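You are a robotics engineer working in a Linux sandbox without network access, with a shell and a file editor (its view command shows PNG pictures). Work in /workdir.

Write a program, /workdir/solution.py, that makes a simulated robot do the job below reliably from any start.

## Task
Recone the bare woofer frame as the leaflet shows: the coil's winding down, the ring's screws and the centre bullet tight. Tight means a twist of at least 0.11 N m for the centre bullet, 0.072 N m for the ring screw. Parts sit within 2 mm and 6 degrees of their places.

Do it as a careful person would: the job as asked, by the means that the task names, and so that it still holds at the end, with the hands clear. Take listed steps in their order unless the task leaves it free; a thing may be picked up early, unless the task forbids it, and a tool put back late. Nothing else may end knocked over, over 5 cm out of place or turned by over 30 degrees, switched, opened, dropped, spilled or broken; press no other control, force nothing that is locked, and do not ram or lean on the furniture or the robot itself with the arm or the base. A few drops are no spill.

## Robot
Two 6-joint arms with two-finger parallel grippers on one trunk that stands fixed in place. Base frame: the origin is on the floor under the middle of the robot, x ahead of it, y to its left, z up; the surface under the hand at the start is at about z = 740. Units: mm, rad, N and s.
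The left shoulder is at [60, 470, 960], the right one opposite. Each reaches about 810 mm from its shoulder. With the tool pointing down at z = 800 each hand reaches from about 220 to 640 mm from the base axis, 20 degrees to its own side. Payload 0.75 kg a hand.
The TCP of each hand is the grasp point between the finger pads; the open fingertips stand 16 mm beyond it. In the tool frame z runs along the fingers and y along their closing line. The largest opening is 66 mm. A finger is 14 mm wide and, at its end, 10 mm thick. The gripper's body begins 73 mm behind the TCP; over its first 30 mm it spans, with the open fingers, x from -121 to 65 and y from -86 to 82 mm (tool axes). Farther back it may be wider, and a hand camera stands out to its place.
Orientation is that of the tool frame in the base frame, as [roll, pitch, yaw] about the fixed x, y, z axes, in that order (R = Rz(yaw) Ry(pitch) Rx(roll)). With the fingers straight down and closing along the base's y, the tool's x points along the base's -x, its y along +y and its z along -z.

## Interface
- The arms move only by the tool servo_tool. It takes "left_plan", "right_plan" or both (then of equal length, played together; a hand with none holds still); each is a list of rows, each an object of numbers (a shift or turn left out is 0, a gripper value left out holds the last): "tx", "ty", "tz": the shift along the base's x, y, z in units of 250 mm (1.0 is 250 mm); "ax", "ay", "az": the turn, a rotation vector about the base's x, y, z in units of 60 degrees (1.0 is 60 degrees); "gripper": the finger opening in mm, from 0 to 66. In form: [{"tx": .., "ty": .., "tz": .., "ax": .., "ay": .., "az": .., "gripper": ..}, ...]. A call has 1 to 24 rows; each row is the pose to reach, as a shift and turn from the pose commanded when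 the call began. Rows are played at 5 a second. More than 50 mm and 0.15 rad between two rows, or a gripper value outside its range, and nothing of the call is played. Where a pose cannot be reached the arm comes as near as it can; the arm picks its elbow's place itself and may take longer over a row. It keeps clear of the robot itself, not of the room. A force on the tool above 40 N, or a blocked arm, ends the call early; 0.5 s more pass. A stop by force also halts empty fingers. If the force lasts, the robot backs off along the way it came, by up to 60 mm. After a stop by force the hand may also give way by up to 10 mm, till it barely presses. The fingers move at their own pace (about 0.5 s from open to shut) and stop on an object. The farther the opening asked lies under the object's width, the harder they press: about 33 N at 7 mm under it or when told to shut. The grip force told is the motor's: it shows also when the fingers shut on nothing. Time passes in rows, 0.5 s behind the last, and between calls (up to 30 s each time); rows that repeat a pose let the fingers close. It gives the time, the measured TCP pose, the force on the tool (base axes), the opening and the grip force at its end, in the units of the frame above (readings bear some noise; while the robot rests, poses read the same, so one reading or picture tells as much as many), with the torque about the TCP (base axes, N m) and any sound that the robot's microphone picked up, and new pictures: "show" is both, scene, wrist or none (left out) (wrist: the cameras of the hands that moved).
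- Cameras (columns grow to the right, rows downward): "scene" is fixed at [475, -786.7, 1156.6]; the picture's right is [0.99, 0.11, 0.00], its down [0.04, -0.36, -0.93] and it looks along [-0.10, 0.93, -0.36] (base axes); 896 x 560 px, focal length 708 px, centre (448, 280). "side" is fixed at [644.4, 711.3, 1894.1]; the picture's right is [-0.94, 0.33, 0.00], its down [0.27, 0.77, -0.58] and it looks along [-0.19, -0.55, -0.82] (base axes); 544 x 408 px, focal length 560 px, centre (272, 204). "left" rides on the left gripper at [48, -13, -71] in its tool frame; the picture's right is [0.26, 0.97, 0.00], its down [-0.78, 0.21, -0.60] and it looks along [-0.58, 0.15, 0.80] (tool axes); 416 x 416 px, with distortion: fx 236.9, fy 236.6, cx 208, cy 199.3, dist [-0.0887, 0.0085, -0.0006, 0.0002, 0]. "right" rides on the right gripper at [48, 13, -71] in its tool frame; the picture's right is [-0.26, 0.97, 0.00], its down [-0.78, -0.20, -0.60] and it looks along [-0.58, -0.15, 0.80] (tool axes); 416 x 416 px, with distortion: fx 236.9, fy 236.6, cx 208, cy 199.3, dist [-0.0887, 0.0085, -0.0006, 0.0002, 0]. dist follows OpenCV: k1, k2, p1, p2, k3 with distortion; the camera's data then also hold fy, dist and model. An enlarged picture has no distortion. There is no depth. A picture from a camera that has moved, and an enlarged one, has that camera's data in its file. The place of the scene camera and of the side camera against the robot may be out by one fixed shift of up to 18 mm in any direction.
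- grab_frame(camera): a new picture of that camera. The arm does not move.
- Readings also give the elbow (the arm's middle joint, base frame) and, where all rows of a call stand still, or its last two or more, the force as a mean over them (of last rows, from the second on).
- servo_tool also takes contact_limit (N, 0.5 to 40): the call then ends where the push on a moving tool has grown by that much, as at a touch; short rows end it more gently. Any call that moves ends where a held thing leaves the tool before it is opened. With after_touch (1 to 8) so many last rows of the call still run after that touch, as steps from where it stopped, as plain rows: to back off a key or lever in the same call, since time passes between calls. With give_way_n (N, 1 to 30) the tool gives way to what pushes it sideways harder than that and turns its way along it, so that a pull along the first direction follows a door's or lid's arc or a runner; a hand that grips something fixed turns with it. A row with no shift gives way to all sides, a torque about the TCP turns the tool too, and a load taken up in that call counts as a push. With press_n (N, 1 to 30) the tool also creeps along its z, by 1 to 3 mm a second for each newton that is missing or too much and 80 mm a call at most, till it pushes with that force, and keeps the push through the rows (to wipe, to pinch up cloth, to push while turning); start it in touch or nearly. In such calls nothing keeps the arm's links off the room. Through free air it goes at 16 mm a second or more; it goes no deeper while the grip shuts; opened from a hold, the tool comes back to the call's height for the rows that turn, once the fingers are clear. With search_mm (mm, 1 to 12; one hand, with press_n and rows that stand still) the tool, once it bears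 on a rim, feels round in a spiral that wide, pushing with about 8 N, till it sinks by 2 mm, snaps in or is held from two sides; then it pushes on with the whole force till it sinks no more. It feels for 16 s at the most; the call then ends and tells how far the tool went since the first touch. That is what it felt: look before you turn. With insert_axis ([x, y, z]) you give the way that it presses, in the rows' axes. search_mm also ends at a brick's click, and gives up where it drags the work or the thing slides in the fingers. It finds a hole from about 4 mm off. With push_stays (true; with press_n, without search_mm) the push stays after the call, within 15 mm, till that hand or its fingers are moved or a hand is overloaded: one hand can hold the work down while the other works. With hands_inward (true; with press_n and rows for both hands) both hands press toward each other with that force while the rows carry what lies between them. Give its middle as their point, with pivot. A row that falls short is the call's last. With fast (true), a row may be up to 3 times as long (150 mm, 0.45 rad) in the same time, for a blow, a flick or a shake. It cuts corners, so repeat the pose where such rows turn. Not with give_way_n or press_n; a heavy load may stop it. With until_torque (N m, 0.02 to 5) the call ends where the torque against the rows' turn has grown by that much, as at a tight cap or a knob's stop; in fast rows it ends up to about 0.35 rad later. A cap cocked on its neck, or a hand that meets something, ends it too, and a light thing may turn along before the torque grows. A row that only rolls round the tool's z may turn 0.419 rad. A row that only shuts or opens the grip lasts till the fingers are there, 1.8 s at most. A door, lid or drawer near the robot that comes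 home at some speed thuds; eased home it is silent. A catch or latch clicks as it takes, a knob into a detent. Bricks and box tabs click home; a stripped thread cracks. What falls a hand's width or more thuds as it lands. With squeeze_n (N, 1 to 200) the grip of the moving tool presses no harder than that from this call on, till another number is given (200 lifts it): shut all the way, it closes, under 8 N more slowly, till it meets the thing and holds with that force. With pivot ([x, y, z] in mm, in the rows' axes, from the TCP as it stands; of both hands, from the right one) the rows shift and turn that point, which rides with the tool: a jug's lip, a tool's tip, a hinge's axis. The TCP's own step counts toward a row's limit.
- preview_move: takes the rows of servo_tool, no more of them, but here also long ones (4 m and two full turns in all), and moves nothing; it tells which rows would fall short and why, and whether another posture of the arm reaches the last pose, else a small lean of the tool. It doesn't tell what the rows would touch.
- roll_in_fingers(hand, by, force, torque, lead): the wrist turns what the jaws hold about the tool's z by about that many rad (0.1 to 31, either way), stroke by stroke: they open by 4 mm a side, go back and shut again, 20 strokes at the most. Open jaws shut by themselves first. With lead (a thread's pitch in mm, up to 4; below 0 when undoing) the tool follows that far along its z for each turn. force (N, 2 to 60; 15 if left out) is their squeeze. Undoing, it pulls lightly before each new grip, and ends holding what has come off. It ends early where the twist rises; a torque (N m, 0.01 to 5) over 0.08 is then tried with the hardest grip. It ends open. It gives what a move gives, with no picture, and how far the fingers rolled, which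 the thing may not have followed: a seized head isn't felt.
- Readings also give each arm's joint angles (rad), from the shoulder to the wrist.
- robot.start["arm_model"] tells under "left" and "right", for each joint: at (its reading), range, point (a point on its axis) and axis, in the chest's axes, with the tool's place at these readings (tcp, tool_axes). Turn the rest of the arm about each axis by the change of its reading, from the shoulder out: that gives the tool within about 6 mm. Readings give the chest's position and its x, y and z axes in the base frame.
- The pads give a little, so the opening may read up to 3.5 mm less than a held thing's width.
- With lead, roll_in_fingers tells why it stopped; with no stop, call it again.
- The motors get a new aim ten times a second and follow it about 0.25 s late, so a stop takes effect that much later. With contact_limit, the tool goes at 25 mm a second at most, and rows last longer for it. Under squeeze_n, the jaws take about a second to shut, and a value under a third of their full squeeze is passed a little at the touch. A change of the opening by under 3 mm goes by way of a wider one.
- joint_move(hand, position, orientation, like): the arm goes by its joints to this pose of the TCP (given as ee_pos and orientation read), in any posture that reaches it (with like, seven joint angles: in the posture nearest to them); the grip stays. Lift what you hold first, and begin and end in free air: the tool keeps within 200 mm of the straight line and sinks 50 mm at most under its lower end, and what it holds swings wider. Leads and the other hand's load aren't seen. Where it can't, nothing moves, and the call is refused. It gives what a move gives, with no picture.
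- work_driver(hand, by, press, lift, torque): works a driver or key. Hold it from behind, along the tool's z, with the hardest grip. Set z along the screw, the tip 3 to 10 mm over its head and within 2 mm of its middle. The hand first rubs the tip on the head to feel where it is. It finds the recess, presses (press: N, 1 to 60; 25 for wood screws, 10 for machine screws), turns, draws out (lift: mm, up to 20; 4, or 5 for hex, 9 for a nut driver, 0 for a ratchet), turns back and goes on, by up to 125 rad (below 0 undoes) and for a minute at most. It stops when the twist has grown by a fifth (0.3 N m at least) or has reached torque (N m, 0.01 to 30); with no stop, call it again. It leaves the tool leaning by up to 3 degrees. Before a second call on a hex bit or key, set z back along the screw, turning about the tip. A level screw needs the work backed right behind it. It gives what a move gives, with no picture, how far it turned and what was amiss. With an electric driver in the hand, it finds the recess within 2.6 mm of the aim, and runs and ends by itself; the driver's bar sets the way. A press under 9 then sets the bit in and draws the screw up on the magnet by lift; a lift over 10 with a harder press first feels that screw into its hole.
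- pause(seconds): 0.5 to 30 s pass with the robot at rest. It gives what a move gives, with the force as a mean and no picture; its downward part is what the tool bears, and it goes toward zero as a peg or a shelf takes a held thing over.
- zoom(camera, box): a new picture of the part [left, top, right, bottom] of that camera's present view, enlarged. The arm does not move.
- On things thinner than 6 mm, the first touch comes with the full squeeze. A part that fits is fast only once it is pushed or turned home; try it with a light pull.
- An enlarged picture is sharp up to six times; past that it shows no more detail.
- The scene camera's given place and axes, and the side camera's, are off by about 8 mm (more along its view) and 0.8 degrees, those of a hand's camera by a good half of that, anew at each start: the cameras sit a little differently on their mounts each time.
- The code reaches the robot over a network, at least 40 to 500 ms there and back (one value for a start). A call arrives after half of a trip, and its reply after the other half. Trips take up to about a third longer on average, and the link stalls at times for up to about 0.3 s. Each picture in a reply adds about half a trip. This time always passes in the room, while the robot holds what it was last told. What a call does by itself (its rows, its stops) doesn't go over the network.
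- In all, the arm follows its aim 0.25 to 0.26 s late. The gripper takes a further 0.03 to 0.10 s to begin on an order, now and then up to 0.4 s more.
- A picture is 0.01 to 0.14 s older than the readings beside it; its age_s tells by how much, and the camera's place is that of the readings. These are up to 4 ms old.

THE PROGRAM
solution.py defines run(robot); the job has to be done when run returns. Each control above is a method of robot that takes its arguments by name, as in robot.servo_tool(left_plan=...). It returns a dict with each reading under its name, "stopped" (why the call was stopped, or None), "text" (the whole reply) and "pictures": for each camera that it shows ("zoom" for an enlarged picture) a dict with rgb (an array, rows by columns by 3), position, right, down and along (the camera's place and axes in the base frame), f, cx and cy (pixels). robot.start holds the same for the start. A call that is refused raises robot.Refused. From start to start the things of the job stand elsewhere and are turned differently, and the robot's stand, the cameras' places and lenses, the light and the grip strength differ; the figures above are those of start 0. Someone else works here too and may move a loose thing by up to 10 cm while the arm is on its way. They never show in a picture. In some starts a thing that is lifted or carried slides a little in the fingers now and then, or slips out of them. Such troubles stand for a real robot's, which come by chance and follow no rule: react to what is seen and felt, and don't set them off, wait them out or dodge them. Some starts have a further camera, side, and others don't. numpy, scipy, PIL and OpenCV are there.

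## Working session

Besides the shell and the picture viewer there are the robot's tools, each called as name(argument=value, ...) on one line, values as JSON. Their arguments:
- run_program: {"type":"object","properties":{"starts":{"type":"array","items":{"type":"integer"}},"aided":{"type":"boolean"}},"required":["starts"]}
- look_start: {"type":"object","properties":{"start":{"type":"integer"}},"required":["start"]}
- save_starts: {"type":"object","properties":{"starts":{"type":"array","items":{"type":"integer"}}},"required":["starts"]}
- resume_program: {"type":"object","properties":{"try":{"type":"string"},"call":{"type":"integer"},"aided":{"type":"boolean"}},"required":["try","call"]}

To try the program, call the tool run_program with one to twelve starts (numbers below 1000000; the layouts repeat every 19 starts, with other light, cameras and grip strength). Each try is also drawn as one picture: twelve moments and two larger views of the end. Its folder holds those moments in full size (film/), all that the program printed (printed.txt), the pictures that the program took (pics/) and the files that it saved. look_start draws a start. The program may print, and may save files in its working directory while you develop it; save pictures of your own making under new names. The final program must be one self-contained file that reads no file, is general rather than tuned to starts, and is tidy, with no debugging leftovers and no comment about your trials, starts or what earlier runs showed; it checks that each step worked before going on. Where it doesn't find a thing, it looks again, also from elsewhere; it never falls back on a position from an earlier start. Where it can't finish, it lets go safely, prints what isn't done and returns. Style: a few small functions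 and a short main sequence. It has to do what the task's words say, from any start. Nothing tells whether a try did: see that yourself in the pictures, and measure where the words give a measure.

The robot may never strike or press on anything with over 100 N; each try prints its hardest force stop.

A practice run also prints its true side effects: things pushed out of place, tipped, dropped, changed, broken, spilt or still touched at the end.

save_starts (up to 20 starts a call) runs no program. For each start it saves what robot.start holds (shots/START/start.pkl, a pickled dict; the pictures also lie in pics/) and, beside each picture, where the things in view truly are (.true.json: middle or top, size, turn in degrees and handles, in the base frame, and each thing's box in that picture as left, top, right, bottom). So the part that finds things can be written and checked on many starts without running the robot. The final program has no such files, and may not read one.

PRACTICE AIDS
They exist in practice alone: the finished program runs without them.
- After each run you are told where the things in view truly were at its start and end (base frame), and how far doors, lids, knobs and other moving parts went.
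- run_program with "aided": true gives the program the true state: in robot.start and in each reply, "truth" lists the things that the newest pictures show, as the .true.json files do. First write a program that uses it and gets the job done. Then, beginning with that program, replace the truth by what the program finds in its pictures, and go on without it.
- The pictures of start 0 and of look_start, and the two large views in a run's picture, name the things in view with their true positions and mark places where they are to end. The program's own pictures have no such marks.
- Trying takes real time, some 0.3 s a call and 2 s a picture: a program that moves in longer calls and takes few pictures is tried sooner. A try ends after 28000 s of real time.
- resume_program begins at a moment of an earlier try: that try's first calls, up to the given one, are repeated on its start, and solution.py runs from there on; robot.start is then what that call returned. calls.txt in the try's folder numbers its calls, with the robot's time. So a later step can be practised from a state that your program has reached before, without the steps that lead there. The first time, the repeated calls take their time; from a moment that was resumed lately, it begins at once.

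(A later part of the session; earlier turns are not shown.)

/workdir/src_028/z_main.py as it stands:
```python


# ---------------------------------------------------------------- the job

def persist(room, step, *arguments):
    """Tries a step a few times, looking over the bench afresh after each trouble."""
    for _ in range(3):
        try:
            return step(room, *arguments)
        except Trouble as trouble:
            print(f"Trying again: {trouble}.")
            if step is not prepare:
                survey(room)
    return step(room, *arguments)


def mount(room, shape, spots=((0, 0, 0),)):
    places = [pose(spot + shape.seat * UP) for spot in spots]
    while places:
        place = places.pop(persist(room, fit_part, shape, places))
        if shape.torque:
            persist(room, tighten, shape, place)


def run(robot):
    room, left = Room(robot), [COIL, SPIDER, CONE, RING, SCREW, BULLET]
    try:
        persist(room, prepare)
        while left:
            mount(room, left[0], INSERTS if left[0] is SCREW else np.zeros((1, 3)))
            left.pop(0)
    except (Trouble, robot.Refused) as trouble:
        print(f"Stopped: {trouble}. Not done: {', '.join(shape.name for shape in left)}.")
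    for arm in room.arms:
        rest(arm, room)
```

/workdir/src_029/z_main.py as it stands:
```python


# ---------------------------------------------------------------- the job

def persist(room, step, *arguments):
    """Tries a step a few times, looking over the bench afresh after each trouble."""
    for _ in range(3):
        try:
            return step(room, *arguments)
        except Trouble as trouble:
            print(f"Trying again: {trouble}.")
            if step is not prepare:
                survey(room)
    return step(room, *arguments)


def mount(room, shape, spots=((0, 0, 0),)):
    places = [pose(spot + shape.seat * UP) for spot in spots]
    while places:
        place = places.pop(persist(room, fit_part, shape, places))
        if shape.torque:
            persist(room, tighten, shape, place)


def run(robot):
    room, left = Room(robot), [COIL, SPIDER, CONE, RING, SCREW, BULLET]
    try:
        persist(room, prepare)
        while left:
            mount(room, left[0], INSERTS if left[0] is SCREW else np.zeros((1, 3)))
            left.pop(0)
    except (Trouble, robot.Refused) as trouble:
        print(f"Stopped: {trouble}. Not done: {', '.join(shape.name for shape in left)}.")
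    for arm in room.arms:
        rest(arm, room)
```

```bash
cd /workdir && cat src/f_planning.py src/g_calibrate.py src/h_survey.py
```

```text
# ---------------------------------------------------------------- keeping clear

def box_points(low, high, spacing=20):
    """Points on the faces of a box."""
    axes = [np.linspace(a, b, int((b - a) / spacing) + 2) for a, b in zip(low, high)]
    points = np.stack(np.meshgrid(*axes), -1).reshape(-1, 3)
    return points[((points == low) | (points == high)).any(axis=1)]


HAND_BODY = np.vstack([box_points(*box) for box in (
    ((-47, -86, -108), (37, 86, -73)), ((35, -28, -95), (65, 28, -66)),
    ((-132, -30, -165), (-40, 30, -95)), ((-35, -30, -225), (30, 30, -108)))])
FINGER_BODY = np.vstack([np.linspace([x0, y0, 16], [x1, y1, -52], 9) for x0, x1 in ((-2, -30), (9, 40)) for y0, y1 in ((0, 0), (5, 28))])


def hand_points(arm, tool, opening):
    """Points on the fingers, the hand, what it holds and the forearm's underside."""
    q, finger = arm.joints(tool), FINGER_BODY + [0, opening / 2, 0]
    elbow = arm.shoulder + about_z(q[0]) @ (UPPER_ARM * about_y(q[1] + UPPER_ARM_BEND)[:, 2])
    forearm = np.linspace(placed(tool, [0, 0, -HAND]), elbow, 12)[:, None] + 25 * np.vstack([level(q[0] + np.array([-1.57, 1.57])), -UP])
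    load = [arm.load.hull()] if arm.load else []
    return np.vstack([placed(tool, np.vstack([finger, finger * [1, -1, 1], HAND_BODY, *load])), forearm.reshape(-1, 3)])


class Room:
    """The arms and what stands before them: the woofer, loose parts, fixtures as upright cylinders and the leaflet."""

    def __init__(self, robot):
        self.arms = [Arm(robot, "left"), Arm(robot, "right")]
        self.woofer, self.parts, self.free, self.examined, self.whim = None, [], [], [], 0.0
        self.wanted = [COIL, SPIDER, CONE, RING, SCREW, SCREW, SCREW, SCREW, BULLET]
        self.fixtures, self.leaflet = [(0, 0, 2000, TALLEST)], ([0], [900])

    def other(self, arm):
        return self.arms[arm is self.arms[0]]

    def posts(self, skip=()):
        return np.array(self.fixtures + [part.post() for part in self.parts + [self.woofer] if part and part not in skip])

    def inside(self, part):
        """Whether a part is in or on the woofer."""
        return norm((part.middle() - self.woofer.middle())[:2]) < FRAME.radius and part.middle()[2] > BENCH + 25

    def missing(self, shape):
        return self.wanted.count(shape) - sum(part.shape is shape for part in self.parts)

    def crowding(self, points, posts, margin=20.0):
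        """0 where the points keep the margin from the posts, the robot's stand and the leaflet; 1 or more where they touch."""
        (x, y, z), posts = points.T, posts.T[:, :, None]
        gaps = np.vstack([np.maximum(np.hypot(x - posts[0], y - posts[1]) - posts[2], z - posts[3]),
                          np.maximum(x - 225, z - 850),
                          np.maximum(0.87 * (np.interp(y, *self.leaflet) + 0.55 * (z - BENCH) - x), z - 1010)])
        return np.sum(np.maximum(1 - gaps.min(axis=1) / margin, 0) ** 3)


def hidden(arm, room, tool, target, posts):
    """0 where the hand's camera has a free sight of a point from this pose; 1 or more where something stands between."""
    beside = posts[norm(posts[:, :2] - target[:2], axis=1) > posts[:, 2]]
    return room.crowding(np.linspace(target, (tool @ arm.eye())[:3, 3], 16)[3:], beside, 10)


def lifted(arm, tool, height):
    """The pose raised to this height, and drawn toward the shoulder as far as the reach needs."""
    tool = shifted(tool, max(0, height - tool[2, 3]) * UP)
    wrist = placed(tool, [0, 0, -HAND]) - arm.shoulder
    return shifted(tool, -level(heading(wrist)) * max(0, norm(wrist[:2]) - np.sqrt((REACH - 18) ** 2 - wrist[2] ** 2)))


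def route(arm, room, goal):
    """The legs that lead up, across and down to a pose, no higher than is needed to keep clear."""
    routes, start, posts = [], arm.tool(), room.posts()
    for height in (830, 870, 910, 960, 1010, 1060, 1110):
        first, second = lifted(arm, start, height), lifted(arm, goal, height)
        legs = [arm.line(first), arm.arc(second, first), arm.line(goal, start=second)]
        crowding = [room.crowding(hand_points(arm, arm.tool(q), arm.opening), posts, 35) for leg in legs for q in leg]
        routes.append((max(crowding) + height / 5000, legs))
        if max(crowding) <= max(crowding[0], crowding[-1]):
            break
    return min(routes, key=lambda option: option[0])[1]


def go(arm, room, goal):
    for _ in range(3):
        if all(abs(leg[-1] - arm.q).max() < 0.02 or arm.follow(leg) for leg in route(arm, room, goal)):
            return
    raise Trouble(f"the {arm.name} arm was stopped on its way: {arm.reply['stopped']}")


def aimed(arm, target, rotation, distance):
    """The tool pose of this rotation whose camera sees target at this distance, just past the fingertips."""
    eye = arm.eye()
    sight = eye[:3, 3] + distance * (eye[:3, 2] + 0.1 * eye[:3, 1])
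    return pose(target - rotation @ sight, rotation)


def rest(arm, room):
    """Takes an arm out of the way, to where its camera watches the middle of the bench."""
    if not arm.resting:
        go(arm, room, aimed(arm, np.array([370, 0, RIM]), hand_down(-1.44 * arm.side, 0.28), 577))
        arm.grip(66)
        arm.resting = True


def travel(arm, room, goal):
    rest(room.other(arm), room)
    arm.resting = False
    go(arm, room, goal)


# ---------------------------------------------------------------- choosing grips

def standoff(tool):
    """Where the hand waits and looks before it goes in."""
    return shifted(tool @ pose([0, 0, -50]), 15 * UP)


def easiest(arm, room, part, grip, skip=()):
    """Of the part's like poses, the one that suits a grip best, with its cost: 1 or more where the hand touches something."""
    best, inside = (np.inf, part.at), room.inside(part)
    posts, there = room.posts([part, *skip] + [room.woofer] * int(inside)), part.at @ grip
    if there[2, 2] > -0.4 or inside and -grip[2, 2] < np.cos(part.shape.slant):
        return best
    options = [(arm.awkwardness(at @ grip) + room.whim * CHANCE.random(), at) for at in part.like_poses()]
    for cost, at in sorted(options, key=lambda option: option[0]):
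        tool = at @ grip
        if cost < best[0] and arm.span(standoff(tool)) < REACH and placed(tool, HAND_BODY)[:, 2].min() > BENCH + 6:
            passing = [tool] + [lifted(arm, standoff(tool), height) for height in (0, 900, 960, 1020)]
            cost += room.crowding(np.vstack([hand_points(arm, there, part.shape.width + 14) for there in passing]), posts)
            cost += 0.3 * min(hidden(arm, room, standoff(tool), part.middle(), posts), 1)
            best = min(best, (cost, at), key=lambda option: option[0])
    return best


def grips(shape):
    """Tool poses in the part's frame that hold it, each with its tilt."""
    for tilt in np.radians([0, 8, 16, 24, 32, 40, 50, 60, -15, -30] + [-40, -50, -60, 80, -80, 135, -135] * bool(shape.lies)):
        for side in (-1, 1) if shape is RING else (0,):
            rotation = hand_down(0, tilt)
            spot = np.array([0, side * 66.7, shape.grip_height + 2.5 * abs(np.sin(tilt)) * (not shape.lies)])
            yield tilt, pose(rotation=about_z(np.pi / 8 * bool(side))) @ pose(spot - rotation @ TIP, rotation)


def plan(room, parts, places):
    """Chooses an arm, a part, a grip and one of the places; or, where no arm can take the part straight there, a stop on the bench."""
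    def costs(group, skip=()):
        return np.array([[easiest(arm, room, part, grip, skip)[0] + bias * abs(tilt) for arm, tilt, grip in ways] for part in group])

    shape = parts[0].shape
    ways, bias = [(arm, *grip) for arm in room.arms for grip in grips(shape)], 0.6 if shape is RING else 0.2
    picks, sets = costs(parts), costs([Part(shape, room.woofer.at @ place) for place in places], parts)
    direct = picks[:, None] + sets
    pairs = zip(*linear_sum_assignment(np.minimum(direct.min(axis=2), 10)))
    row, column = min(pairs, key=lambda pair: direct[pair].min())
    part, way, goal = parts[row], direct[row, column].argmin(), column
    if direct[row, column, way] > 1.5:
        free = [spot for spot in room.free if not room.crowding(spot[None], room.posts([part]), shape.radius + 35)]
        stops = [Part(shape, at) for spot in unlike(free, 6, tuple) for at in shape.resting(spot, 6)]
        halts = costs(stops, [part]).reshape(-1, len(ways))
        totals = picks[row] + halts + np.minimum((halts[:, None] + sets).min(axis=(1, 2)), 2)[:, None]
        if totals.min(initial=9) < direct[row, column, way]:
            stop, way = np.unravel_index(totals.argmin(), totals.shape)
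            goal = stops[stop]
        if min(totals.min(initial=9), direct[row, column].min()) > 3.5:
            raise Trouble(f"no arm can take the {shape.name} to its place")
    arm, _, grip = ways[way]
    part.at = easiest(arm, room, part, grip)[1]
    return arm, part, grip, goal


# ---------------------------------------------------------------- calibration

def viewpoints(arm, room, target, distances):
    """Clear poses from which the hand's camera sees a point."""
    options, posts = [], room.posts()
    for _ in range(4000):
        yaw, lean = heading(target - arm.shoulder) + CHANCE.uniform(-2.6, 2.6), CHANCE.uniform(-0.65, 0.65, 2)
        tool = aimed(arm, target, turn([*lean, 0]) @ hand_down(yaw), CHANCE.uniform(*distances))
        if (tool @ arm.eye())[2, 2] < -0.62 and tool[0, 3] > 200 and tool[2, 3] > BENCH + 55 and arm.awkwardness(tool) < 0.3:
            options += [tool] * bool(room.crowding(hand_points(arm, tool, 66), posts, 25) + hidden(arm, room, tool, target, posts) == 0)
        if len(options) > 120:
            break
    return options


def unlike(options, count, traits):
    """So many of the options, chosen to differ as much as they can in their traits, and sorted by the last of these."""
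    traits, chosen = np.array([traits(option) for option in options]), [0][:len(options)]
    while len(chosen) < min(count, len(options)):
        chosen.append(np.argmax(norm(traits[:, None] - traits[chosen], axis=2).min(axis=1)))
    return [options[i] for i in sorted(chosen, key=lambda i: traits[i, -1])]


def adjust(room, scales):
    """Sets the arms' errors so that all their sightings show one level frame, and puts the woofer there."""
    def unpack(free):
        return free[:-3].reshape(2, -1) * ERROR_SPREAD, nudged(room.woofer.at, np.r_[free[-3:-1] * 30, 0, 0, 0, free[-1] * 0.2])

    def misses(free, scale):
        errors, at = unpack(free)
        return np.concatenate([free] + [tamed(edges.misses(at, error), scale)
                                        for arm, error in zip(room.arms, errors) for edges in arm.sightings])

    free = np.r_[np.ravel([arm.error / ERROR_SPREAD for arm in room.arms]), 0, 0, 0]
    for scale in scales:
        free = least_squares(misses, free, args=(scale,), max_nfev=4).x
    errors, room.woofer.at = unpack(free)
    for arm, error in zip(room.arms, errors):
        arm.error = error


def sight(arm, room):
    """Adds a sighting of the bare frame from where the hand is."""
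    frame, known = Part(FRAME, room.woofer.at), len(arm.sightings) > 1
    view = look(arm, placed(frame.at, 60 * UP), 95 if known else 150)
    if not known or settle(frame, [view], 0.05) < 0.7:
        frame, = find(FRAME, [view], yaw=heading(frame.at[:3, 0]), loose=0.1) or [frame]
    if refit(frame, [view], [1, 1, 2, 0.02, 0.02, 0.02], (1, 0.5), least=0.6):
        arm.sightings.append(Edges(view, frame, frame.at, 0.5))
        if norm(gap(frame.at, room.woofer.at)[:2]) > 4:
            adjust(room, (20, 2))


def calibrate(room, count, distances):
    """Shows the frame to each hand's camera from many postures and from its rest, and fits the arms' errors to that."""
    for arm in room.arms:
        options = viewpoints(arm, room, placed(room.woofer.at, 65 * UP), distances)
        for tool in unlike(options, count, lambda tool: arm.joints(tool) * [2, 2, 2, 1, 1.5, 1]):
            travel(arm, room, tool)
            sight(arm, room)
        rest(arm, room)
        sight(arm, room)
    adjust(room, (20, 2, 0.7))
    for arm in room.arms:
        agreeing = [np.median(abs(edges.misses(room.woofer.at, arm.error))) < 1 for edges in arm.sightings]
        if sum(agreeing) < max(5, 0.75 * len(agreeing)):
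            raise Trouble(f"the {arm.name} camera's views of the frame do not agree")


# ---------------------------------------------------------------- surveying

def overview(room, x, y, box):
    """A view straight down from high over this spot, by the nearer hand."""
    arm = room.arms[y < 0]
    camera = pose([x, y, 1150], about_y(-0.08) @ [[0, -1, 0], [-1, 0, 0], [0, 0, -1]])
    travel(arm, room, camera @ inv(arm.eye()))
    return View(arm, box)


def find_frame(room):
    for y in (85, -85, 260, -260):
        for frame in find(FRAME, [overview(room, 280, y, (30, 0, 386, 356))], loose=0.1):
            return Part(FRAME, pose([*frame.at[:2, 3], BENCH], about_z(heading(frame.at[:3, 0]))))
    raise Trouble("the woofer frame is not to be seen")


def overviews(room, x=280, shift=0):
    return [overview(room, x, y + shift, (92, 0, 324, 232)) for y in (-85, -220, -360, 350, 220, 85)]


def blank_known(room, views):
    for view in views:
        for part in [room.woofer] + [part for part in room.parts if part.shape is not RING]:
            view.blank(part.hull())


def survey(room):
    """Finds the fixtures, the free spots and the parts that stand upright."""
    views, room.parts = overviews(room), []
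    room.fixtures, room.leaflet, room.free = find_drivers(views), find_leaflet(views), find_free_spots(views)
    for shape in (CONE, SPIDER, COIL, RING, BULLET, SCREW):
        blank_known(room, views)
        room.parts += find(shape, views, room.missing(shape))


def close_views(room, point, radius):
    """Views of a point from three sides, by the nearer arm that can."""
    for arm in sorted(room.arms, key=lambda arm: norm(arm.shoulder - point)):
        views, options = [], viewpoints(arm, room, point, (140 + radius / 2, 180 + radius / 2))
        for tool in unlike(options, 3, lambda tool: np.r_[3 * (tool @ arm.eye())[:3, 2], 0.2 * arm.joints(tool)[5]]):
            travel(arm, room, tool)
            arm.grip(66)
            views.append(look(arm, point, radius))
        if views:
            return views
    return []


def examine(room, shape, spot, sunk=0):
    """Looks closely at a spot on the bench or in the woofer, and returns the part of this shape that is there."""
    views = close_views(room, spot + shape.height / 3 * UP, max(shape.radius + 25, 0.9 * shape.height))
    if spot[2] > BENCH + 1:
        poses = [pose(spot + height * UP) for height in (0, 4, 9, 15)]
    else:
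        poses = [at for height in {0, shape.stands} for at in shape.resting(spot + height * UP, 24)]
    return recognise(shape, poses, views, sunk) if views else None


def search(room, shape, views):
    """Examines the spots where a missing part might stand or lie, first those not yet examined."""
    def looks(spot):
        return sum(norm(spot - other) < 10 for other in room.examined)

    blank_known(room, views)
    posts, before = room.posts([part for part in room.parts if part.shape is RING]), len(room.examined)
    likely = [spot for both in zip_longest(*(islice(spots(views, shape, fallen), 8) for fallen in (True, False))) for spot in both]
    for spot in sorted((spot for spot in likely if spot is not None and room.crowding(spot[None], posts, 8) < 0.1), key=looks):
        if room.missing(shape) and len(room.examined) < before + 4 and all(norm(spot - other) > 10 for other in room.examined[before:]):
            room.examined.append(spot)
            part = examine(room, shape, spot)
            if part and all(norm(part.middle() - other.middle()) > 7 for other in room.parts if other.shape is shape):
                room.parts.append(part)


def gather(room):
    """Looks for the parts that are missing: over the bench from several places, and in the woofer for the one whose turn it is."""
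    for x, shift in ((280, 0), (360, 60), (320, -60)):
        lost = [shape for shape in (CONE, SPIDER, COIL, RING, BULLET, SCREW) if room.missing(shape)]
        views = overviews(room, x, shift) if lost else []
        for shape in lost:
            search(room, shape, views)
            if room.missing(shape) and shape is room.wanted[0] is not SCREW:
                part = examine(room, shape, placed(room.woofer.at, shape.seat * UP), shape.sunk)
                room.parts += [part] if part else []
        if not room.missing(room.wanted[0]):
            return


def prepare(room):
    """Calibrates the arms from high up, where nothing is in the way, then surveys the bench and calibrates low down."""
    for arm in room.arms:
        arm.sightings = []
    room.fixtures, room.woofer = [(0, 0, 2000, TALLEST)], find_frame(room)
    calibrate(room, 6, (250, 420))
    survey(room)
    gather(room)
    calibrate(room, 5, (125, 210))


def watch_woofer(arm, room):
    """Follows the woofer: with the resting hand's camera if it has moved far, and finely with the working hand's."""
    woofer, watcher = room.woofer, room.other(arm)
    seen = Part(woofer.shape, woofer.at)
    views = [eyed(watcher, woofer, 20), eyed(arm, woofer)]
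    for view in views * bool(arm.load):
        view.blank(placed(arm.tool(), arm.load.hull()))
    if settle(seen, views[:1]) < 0.5:
        seen, = find(woofer.shape, [eyed(watcher, woofer, 120)], yaw=heading(woofer.at[:3, 0])) or [woofer]
    if norm(gap(woofer.at, seen.at)[:2]) > 1.5:
        woofer.at = seen.at
    woofer.at = woofer.at @ pose(rotation=about_z(hole_angle(woofer, views)))
    refit(woofer, views, [2, 2, 0, 0, 0, 0.02], (2, 1, 0.5))
```

```bash
cd /workdir && cat src/i_handling.py src/z_main.py
```

```text
# ---------------------------------------------------------------- handling

HOPS = [(0, 0), (1.3, 0), (-1.3, 0), (0, 1.3), (0, -1.3), (1.7, 1.7), (-1.7, -1.7), (1.7, -1.7), (-1.7, 1.7)]


def gauge_grip(arm, *others):
    """Measures how the held part sits in the fingers. With another arm's camera helping, a long slide shows too."""
    shape, axes = arm.load.shape, arm.tool()[:3, :3]
    near, far = (Part(shape, arm.tool() @ arm.load.at) for _ in range(2))
    views = [eyed(viewer, near, 12 if others else 6) for viewer in (arm, *others)]
    spread = {RING: [2, 0.6, 1.5, 0.03, 0.06, 0.03], SCREW: [1, 0.6, 0, 0.02, 0.06, 0]}.get(shape, [2, 0.6, 1.5, 0.01, 0.06, 0])
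    spread = np.multiply(spread, 1 if others or shape is not RING else [1, 1, 0, 0, 0, 1])
    share = refit(near, views, spread, *(((2, 1, 0.5), 0.6) if shape is SCREW else ()), axes=axes)
    slid = others and share < 0.6 and refit(far, views, 3 * spread, (14, 9, 6, 4, 2, 1, 0.5), axes=axes) > share + 0.1
    arm.load.at = inv(arm.tool()) @ (far if slid else near).at


def pick(arm, room, part, grip):
    shape, leans = part.shape, part.shape.leans / 5
    spread = np.array([3, 3, 60 * leans, leans, leans, 0.04])
    arm.grip(shape.width + 14)
    travel(arm, room, standoff(part.at @ grip))
    views = [eyed(arm, part, 10)]
    if not refit(part, views, spread, (6, 4, 2, 1, 0.5)) or shape is COIL and upend(part, views):
        raise Trouble(f"the {shape.name} is not as it was")
    arm.move(shifted(part.at @ grip, 16 * UP), pace=15)
    if not refit(part, [eyed(arm, part)], spread / 2, least=0.3):
        raise Trouble(f"the {shape.name} is no longer under the hand")
    arm.glide(part.at @ grip, 1.2)
    arm.grip(0, squeeze_n=20)
    arm.grip(0, squeeze_n=200 if shape in (RING, SCREW) else 20)
    if abs(arm.opening - shape.width + 1) > 3:
        raise Trouble(f"the fingers missed the {shape.name}")
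    held = inv(arm.tool()) @ part.at
    arm.load = Part(shape, shifted(held, [0, -placed(held @ grip, TIP)[1], 0]))
    arm.move(shifted(arm.tool(), 30 * UP), pace=10)
    gauge_grip(arm)


def lower(arm, goal, till=-3):
    """Lowers the hand till something bears it, or it is only so high over a pose; returns how high it is."""
    heights = [gap(goal, arm.tool())[2]]
    friction = 2900 / norm(placed(goal, [0, 0, -HAND])[:2] - arm.shoulder[:2])
    while heights[-1] > till and len(heights) < 30:
        arm.correct(goal, 2.5, gain=0.3)
        heights.append(gap(goal, arm.tool())[2])
        if len(heights) > 2 and heights[-3] - heights[-1] < 1.5 and arm.force[2] > friction + 3:
            break
    return heights[-1]


def insert(arm, room, place):
    """Sets the held part on its seat in the woofer, feeling round for the way in if it catches."""
    shape, woofer = arm.load.shape, room.woofer
    place = inv(woofer.at) @ easiest(arm, room, Part(shape, woofer.at @ place), inv(arm.load.at))[1]

    def over(height, hop=(0, 0)):
        return shifted(woofer.at @ place, [*hop, height - shape.seat]) @ inv(arm.load.at)

    for hop in HOPS:
        travel(arm, room, lifted(arm, over(100), 0))
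        watch_woofer(arm, room)
        gauge_grip(arm, *[room.other(arm)] * (shape is not SCREW))
        arm.follow(arm.line(lifted(arm, over(100), 0)) + arm.line(over(shape.entry + 14, hop), 15, lifted(arm, over(100), 0)))
        gauge_grip(arm)
        arm.glide(over(shape.entry + 2, hop), 0.4)
        if (-2.5 if shape is SCREW else -9) < lower(arm, over(shape.seat, hop), shape.drop) < max(shape.drop, 0) + 2.5:
            return
        arm.move(shifted(arm.tool(), (shape.entry - shape.seat + 6) * UP), pace=10)
    raise Trouble(f"the {shape.name} does not go down to its seat")


def let_go(arm):
    arm.load = None
    arm.relax()
    arm.grip(min(arm.opening + 12, 66))
    arm.move(standoff(arm.tool()), pace=12)


def set_down(arm, room, part):
    """Sets the held part down on the bench, in this pose or a like one."""
    part.at = easiest(arm, room, part, inv(arm.load.at))[1]
    travel(arm, room, shifted(part.at, 25 * UP) @ inv(arm.load.at))
    arm.glide(shifted(part.at, 6 * UP) @ inv(arm.load.at), 2)
    lower(arm, part.at @ inv(arm.load.at))
    room.parts.append(part)


def seated(room, part, place):
    miss = (room.woofer.at @ place - part.at)[:3]
    return norm(miss[:2, 3]) < 2 and abs(miss[2, 3]) < 2 and norm(miss[:, 2]) < 6 * DEGREE


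def sighted(arm, room, shape, place):
    """The part that was just let go at a place in the woofer, as it shows from where the hand is or else from closer views."""
    watch_woofer(arm, room)
    part = Part(shape, room.woofer.at @ place, shape.sunk)
    views = [eyed(viewer, part) for viewer in room.arms]
    if refit(part, views, [2, 2, 3, 0.04, 0.04, 0.02 * (shape is RING)], least=0.3) and seated(room, part, place):
        return part
    return examine(room, shape, placed(room.woofer.at, place[:3, 3]), shape.sunk)


def carry(room, parts, places):
    """Takes one of the parts to one of the places in the woofer, or a stop nearer to that, and looks where it has got to."""
    arm, part, grip, goal = plan(room, parts, places)
    try:
        try:
            pick(arm, room, part, grip)
        finally:
            room.parts.remove(part)
        if isinstance(goal, Part):
            return set_down(arm, room, goal)
        insert(arm, room, places[goal])
    except Trouble:
        if arm.load and not room.inside(part):
            set_down(arm, room, part)
        raise
    finally:
        let_go(arm)
    room.woofer.shape = RINGED_FRAME if part.shape is RING else room.woofer.shape
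    room.parts += filter(None, [sighted(arm, room, part.shape, places[goal])])


# ---------------------------------------------------------------- tightening

ROLLS = np.arange(-2.7, 2.71, 0.3)


def stances(room, part):
    """Ways to turn a part: their cost, the arm, the tool's pose in the woofer at the start of a stroke, and the stroke's angle."""
    spot, posts = placed(room.woofer.at, np.r_[part.at[:2, 3], part.shape.turn_height]), room.posts([room.woofer])
    for arm in room.arms:
        for tilt in np.radians([0, 1, 2]):
            rotation = hand_down(heading(spot - arm.shoulder), tilt)
            tool = pose(spot - rotation @ [0, 0, 16], rotation)
            if arm.span(tool) < 580:
                rolled = [tool @ pose(rotation=about_z(angle)) for angle in ROLLS]
                clear = [room.crowding(hand_points(arm, there, part.shape.width + 10), posts) < 0.2 for there in rolled]
                for first, last in combinations(range(len(ROLLS)), 2):
                    sweep, aside = ROLLS[last] - ROLLS[first], abs(ROLLS[last] + ROLLS[first])
                    if sweep < 3.7 and all(clear[first:last + 1]):
                        yield arm.awkwardness(tool) + 8 * tilt + 1 / sweep + aside / 100, arm, inv(room.woofer.at) @ rolled[first], sweep


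def draw_near(room, part):
    """Slides the woofer a little, by its ring, toward the arm that is nearest to a part in it."""
    wrist = placed(room.woofer.at, np.r_[part.at[:2, 3], part.shape.turn_height + HAND + 16])
    arm = min(room.arms, key=lambda arm: norm(arm.shoulder - wrist))
    pull = level(heading(arm.shoulder - wrist)) * np.clip(norm(arm.shoulder - wrist) - 568, 15, 45)
    tools = [at @ grip for at in Part(RING, pose(68 * UP)).like_poses() for tilt, grip in grips(RING) if not tilt]
    tool = min(tools, key=lambda tool: arm.awkwardness(room.woofer.at @ tool) - (room.woofer.at @ tool)[:3, 3] @ pull / 1000)
    arm.grip(RING.width + 12)
    travel(arm, room, shifted(room.woofer.at @ tool, 45 * UP))
    watch_woofer(arm, room)
    arm.move(shifted(room.woofer.at @ tool, 14 * UP), pace=15)
    arm.glide(room.woofer.at @ tool, 1.2)
    arm.grip(0, squeeze_n=20)
    start = arm.tool()
    arm.move(shifted(start, pull), pace=5)
    room.woofer.at = shifted(room.woofer.at, gap(start, arm.tool())[:3] * [1, 1, 0])
    let_go(arm)


def roll(arm, angle, opening, pace=0.4, **options):
    """Opens or shuts the fingers and turns the hand about them; returns how far it turned."""
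    count, start = int(abs(angle) / pace) + 1, arm.q[5]
    steps = [np.r_[0, 0, 0, arm.command[:3, 2] * angle * i / count] for i in range(count + 1)]
    arm.play(steps[:1] + steps[:23], gripper=opening, **options)
    return arm.q[5] - start


def take_stance(room, part):
    """Brings the open fingers down round a threaded part; returns the arm, its pose and the angle of its strokes."""
    if not any(stances(room, part)):
        draw_near(room, part)
    _, arm, tool, sweep = min(stances(room, part), key=lambda option: option[0], default=[None] * 4)
    if not arm:
        raise Trouble(f"no arm can turn the {part.shape.name}")
    arm.grip(part.shape.width + 16)
    travel(arm, room, lifted(arm, shifted(room.woofer.at @ tool, 45 * UP), 0))
    arm.order(forward(arm.q), arm.angles)
    watch_woofer(arm, room)
    tool = room.woofer.at @ tool
    if not arm.move(shifted(tool, 4 * UP), pace=12):
        raise Trouble(f"the hand was stopped over the {part.shape.name}")
    arm.hover(tool)
    arm.grip(part.shape.width + 6)
    return arm, tool, sweep


def stroke(arm, part, sweep, pace):
    """Grips and turns, near the thread's end only till the part holds against its twist; returns whether it did so at once."""
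    shape, command = part.shape, arm.command
    arm.grip(0, squeeze_n=200)
    if abs(arm.opening - shape.width + 1) > 3:
        raise Trouble(f"the fingers missed the {shape.name}")
    turned = roll(arm, sweep, 0, pace, **{"until_torque": shape.torque} if part.turned + sweep > shape.thread - 3 else {})
    part.turned, held = part.turned + turned, bool(arm.reply["stopped"])
    if held:  # the stop has turned it back a little
        arm.order(command @ pose(rotation=about_z(turned)), arm.angles)
        roll(arm, min(shape.cinch, max(sweep - turned, 0.1)), 0)
    return held, turned < 1 and arm.opening > shape.width - 4


def run_down(arm, part, tool, sweep):
    """Turns a part down its thread, stroke by stroke, till it holds twice running or the full grip has slipped round it."""
    shape, angle, held_before = part.shape, arm.q[5], False
    for _ in range(int(shape.thread / sweep) + 10):
        arm.hover(shifted(tool, min(part.turned / shape.thread, 1) * (shape.home - shape.seat) * UP))
        held, at_once = stroke(arm, part, sweep, shape.pace if held_before else 0.4)
        if held and held_before and at_once or not held and part.turned > shape.thread + 10 and arm.opening > shape.width - 4:
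            return
        held_before = held
        roll(arm, angle - arm.q[5], shape.width + 6)
    raise Trouble(f"the {shape.name} does not get tight")


def tighten(room, part):
    """Tightens a part, whose pose is given in the woofer, and looks whether it has gone all the way down."""
    shape, part.turned = part.shape, min(part.turned, part.shape.thread)
    arm, tool, sweep = take_stance(room, part)
    try:
        run_down(arm, part, tool, sweep)
    finally:
        let_go(arm)
    home = shifted(part.at, (shape.home - shape.seat) * UP)
    seen = sighted(arm, room, shape, home)
    if not seen or not seated(room, seen, home):
        raise Trouble(f"the {shape.name} has not gone all the way down")


# ---------------------------------------------------------------- the job

def persist(room, step, *arguments, tries=4):
    """Tries a step a few times, and differently after a trouble."""
    for count in range(tries):
        try:
            room.whim = 0.15 * bool(count)
            return step(room, *arguments)
        except Trouble as trouble:
            if count == tries - 1:
                raise
            print(f"Trying again: {trouble}.")


def fill(room, shape, places):
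    """Brings parts of this shape to the places in the woofer, and strikes off each place where one is seen to sit."""
    for _ in range(3 * len(places) + 1):
        gather(room)
        for part, place in product([part for part in room.parts if part.shape is shape], places):
            if seated(room, part, place):
                room.parts.remove(part)
                room.wanted.remove(shape)
                places[:] = [other for other in places if other is not place]
        if not places:
            return
        parts = [part for part in room.parts if part.shape is shape]
        if not parts:
            raise Trouble(f"the {shape.name} is not to be seen")
        carry(room, parts, places)
    raise Trouble(f"the {shape.name} does not get to its place")


def mount(room, shape):
    places = [pose(spot + shape.seat * UP) for spot in (INSERTS if shape is SCREW else np.zeros((1, 3)))]
    persist(room, fill, shape, list(places), tries=5 + len(places))
    places.sort(key=lambda place: min(norm(placed(room.woofer.at, place[:3, 3]) - arm.shoulder) for arm in room.arms))
    for place in places * bool(shape.thread):
        persist(room, tighten, Part(shape, place))


def run(robot):
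    room, left = Room(robot), [COIL, SPIDER, CONE, RING, SCREW, BULLET]
    try:
        persist(room, prepare)
        while left:
            mount(room, left[0])
            left.pop(0)
    except (Trouble, robot.Refused) as trouble:
        print(f"Stopped: {trouble}. Not done: {', '.join(shape.name for shape in left)}.")
    for arm in room.arms:
        with suppress(Trouble, robot.Refused):
            rest(arm, room)
```

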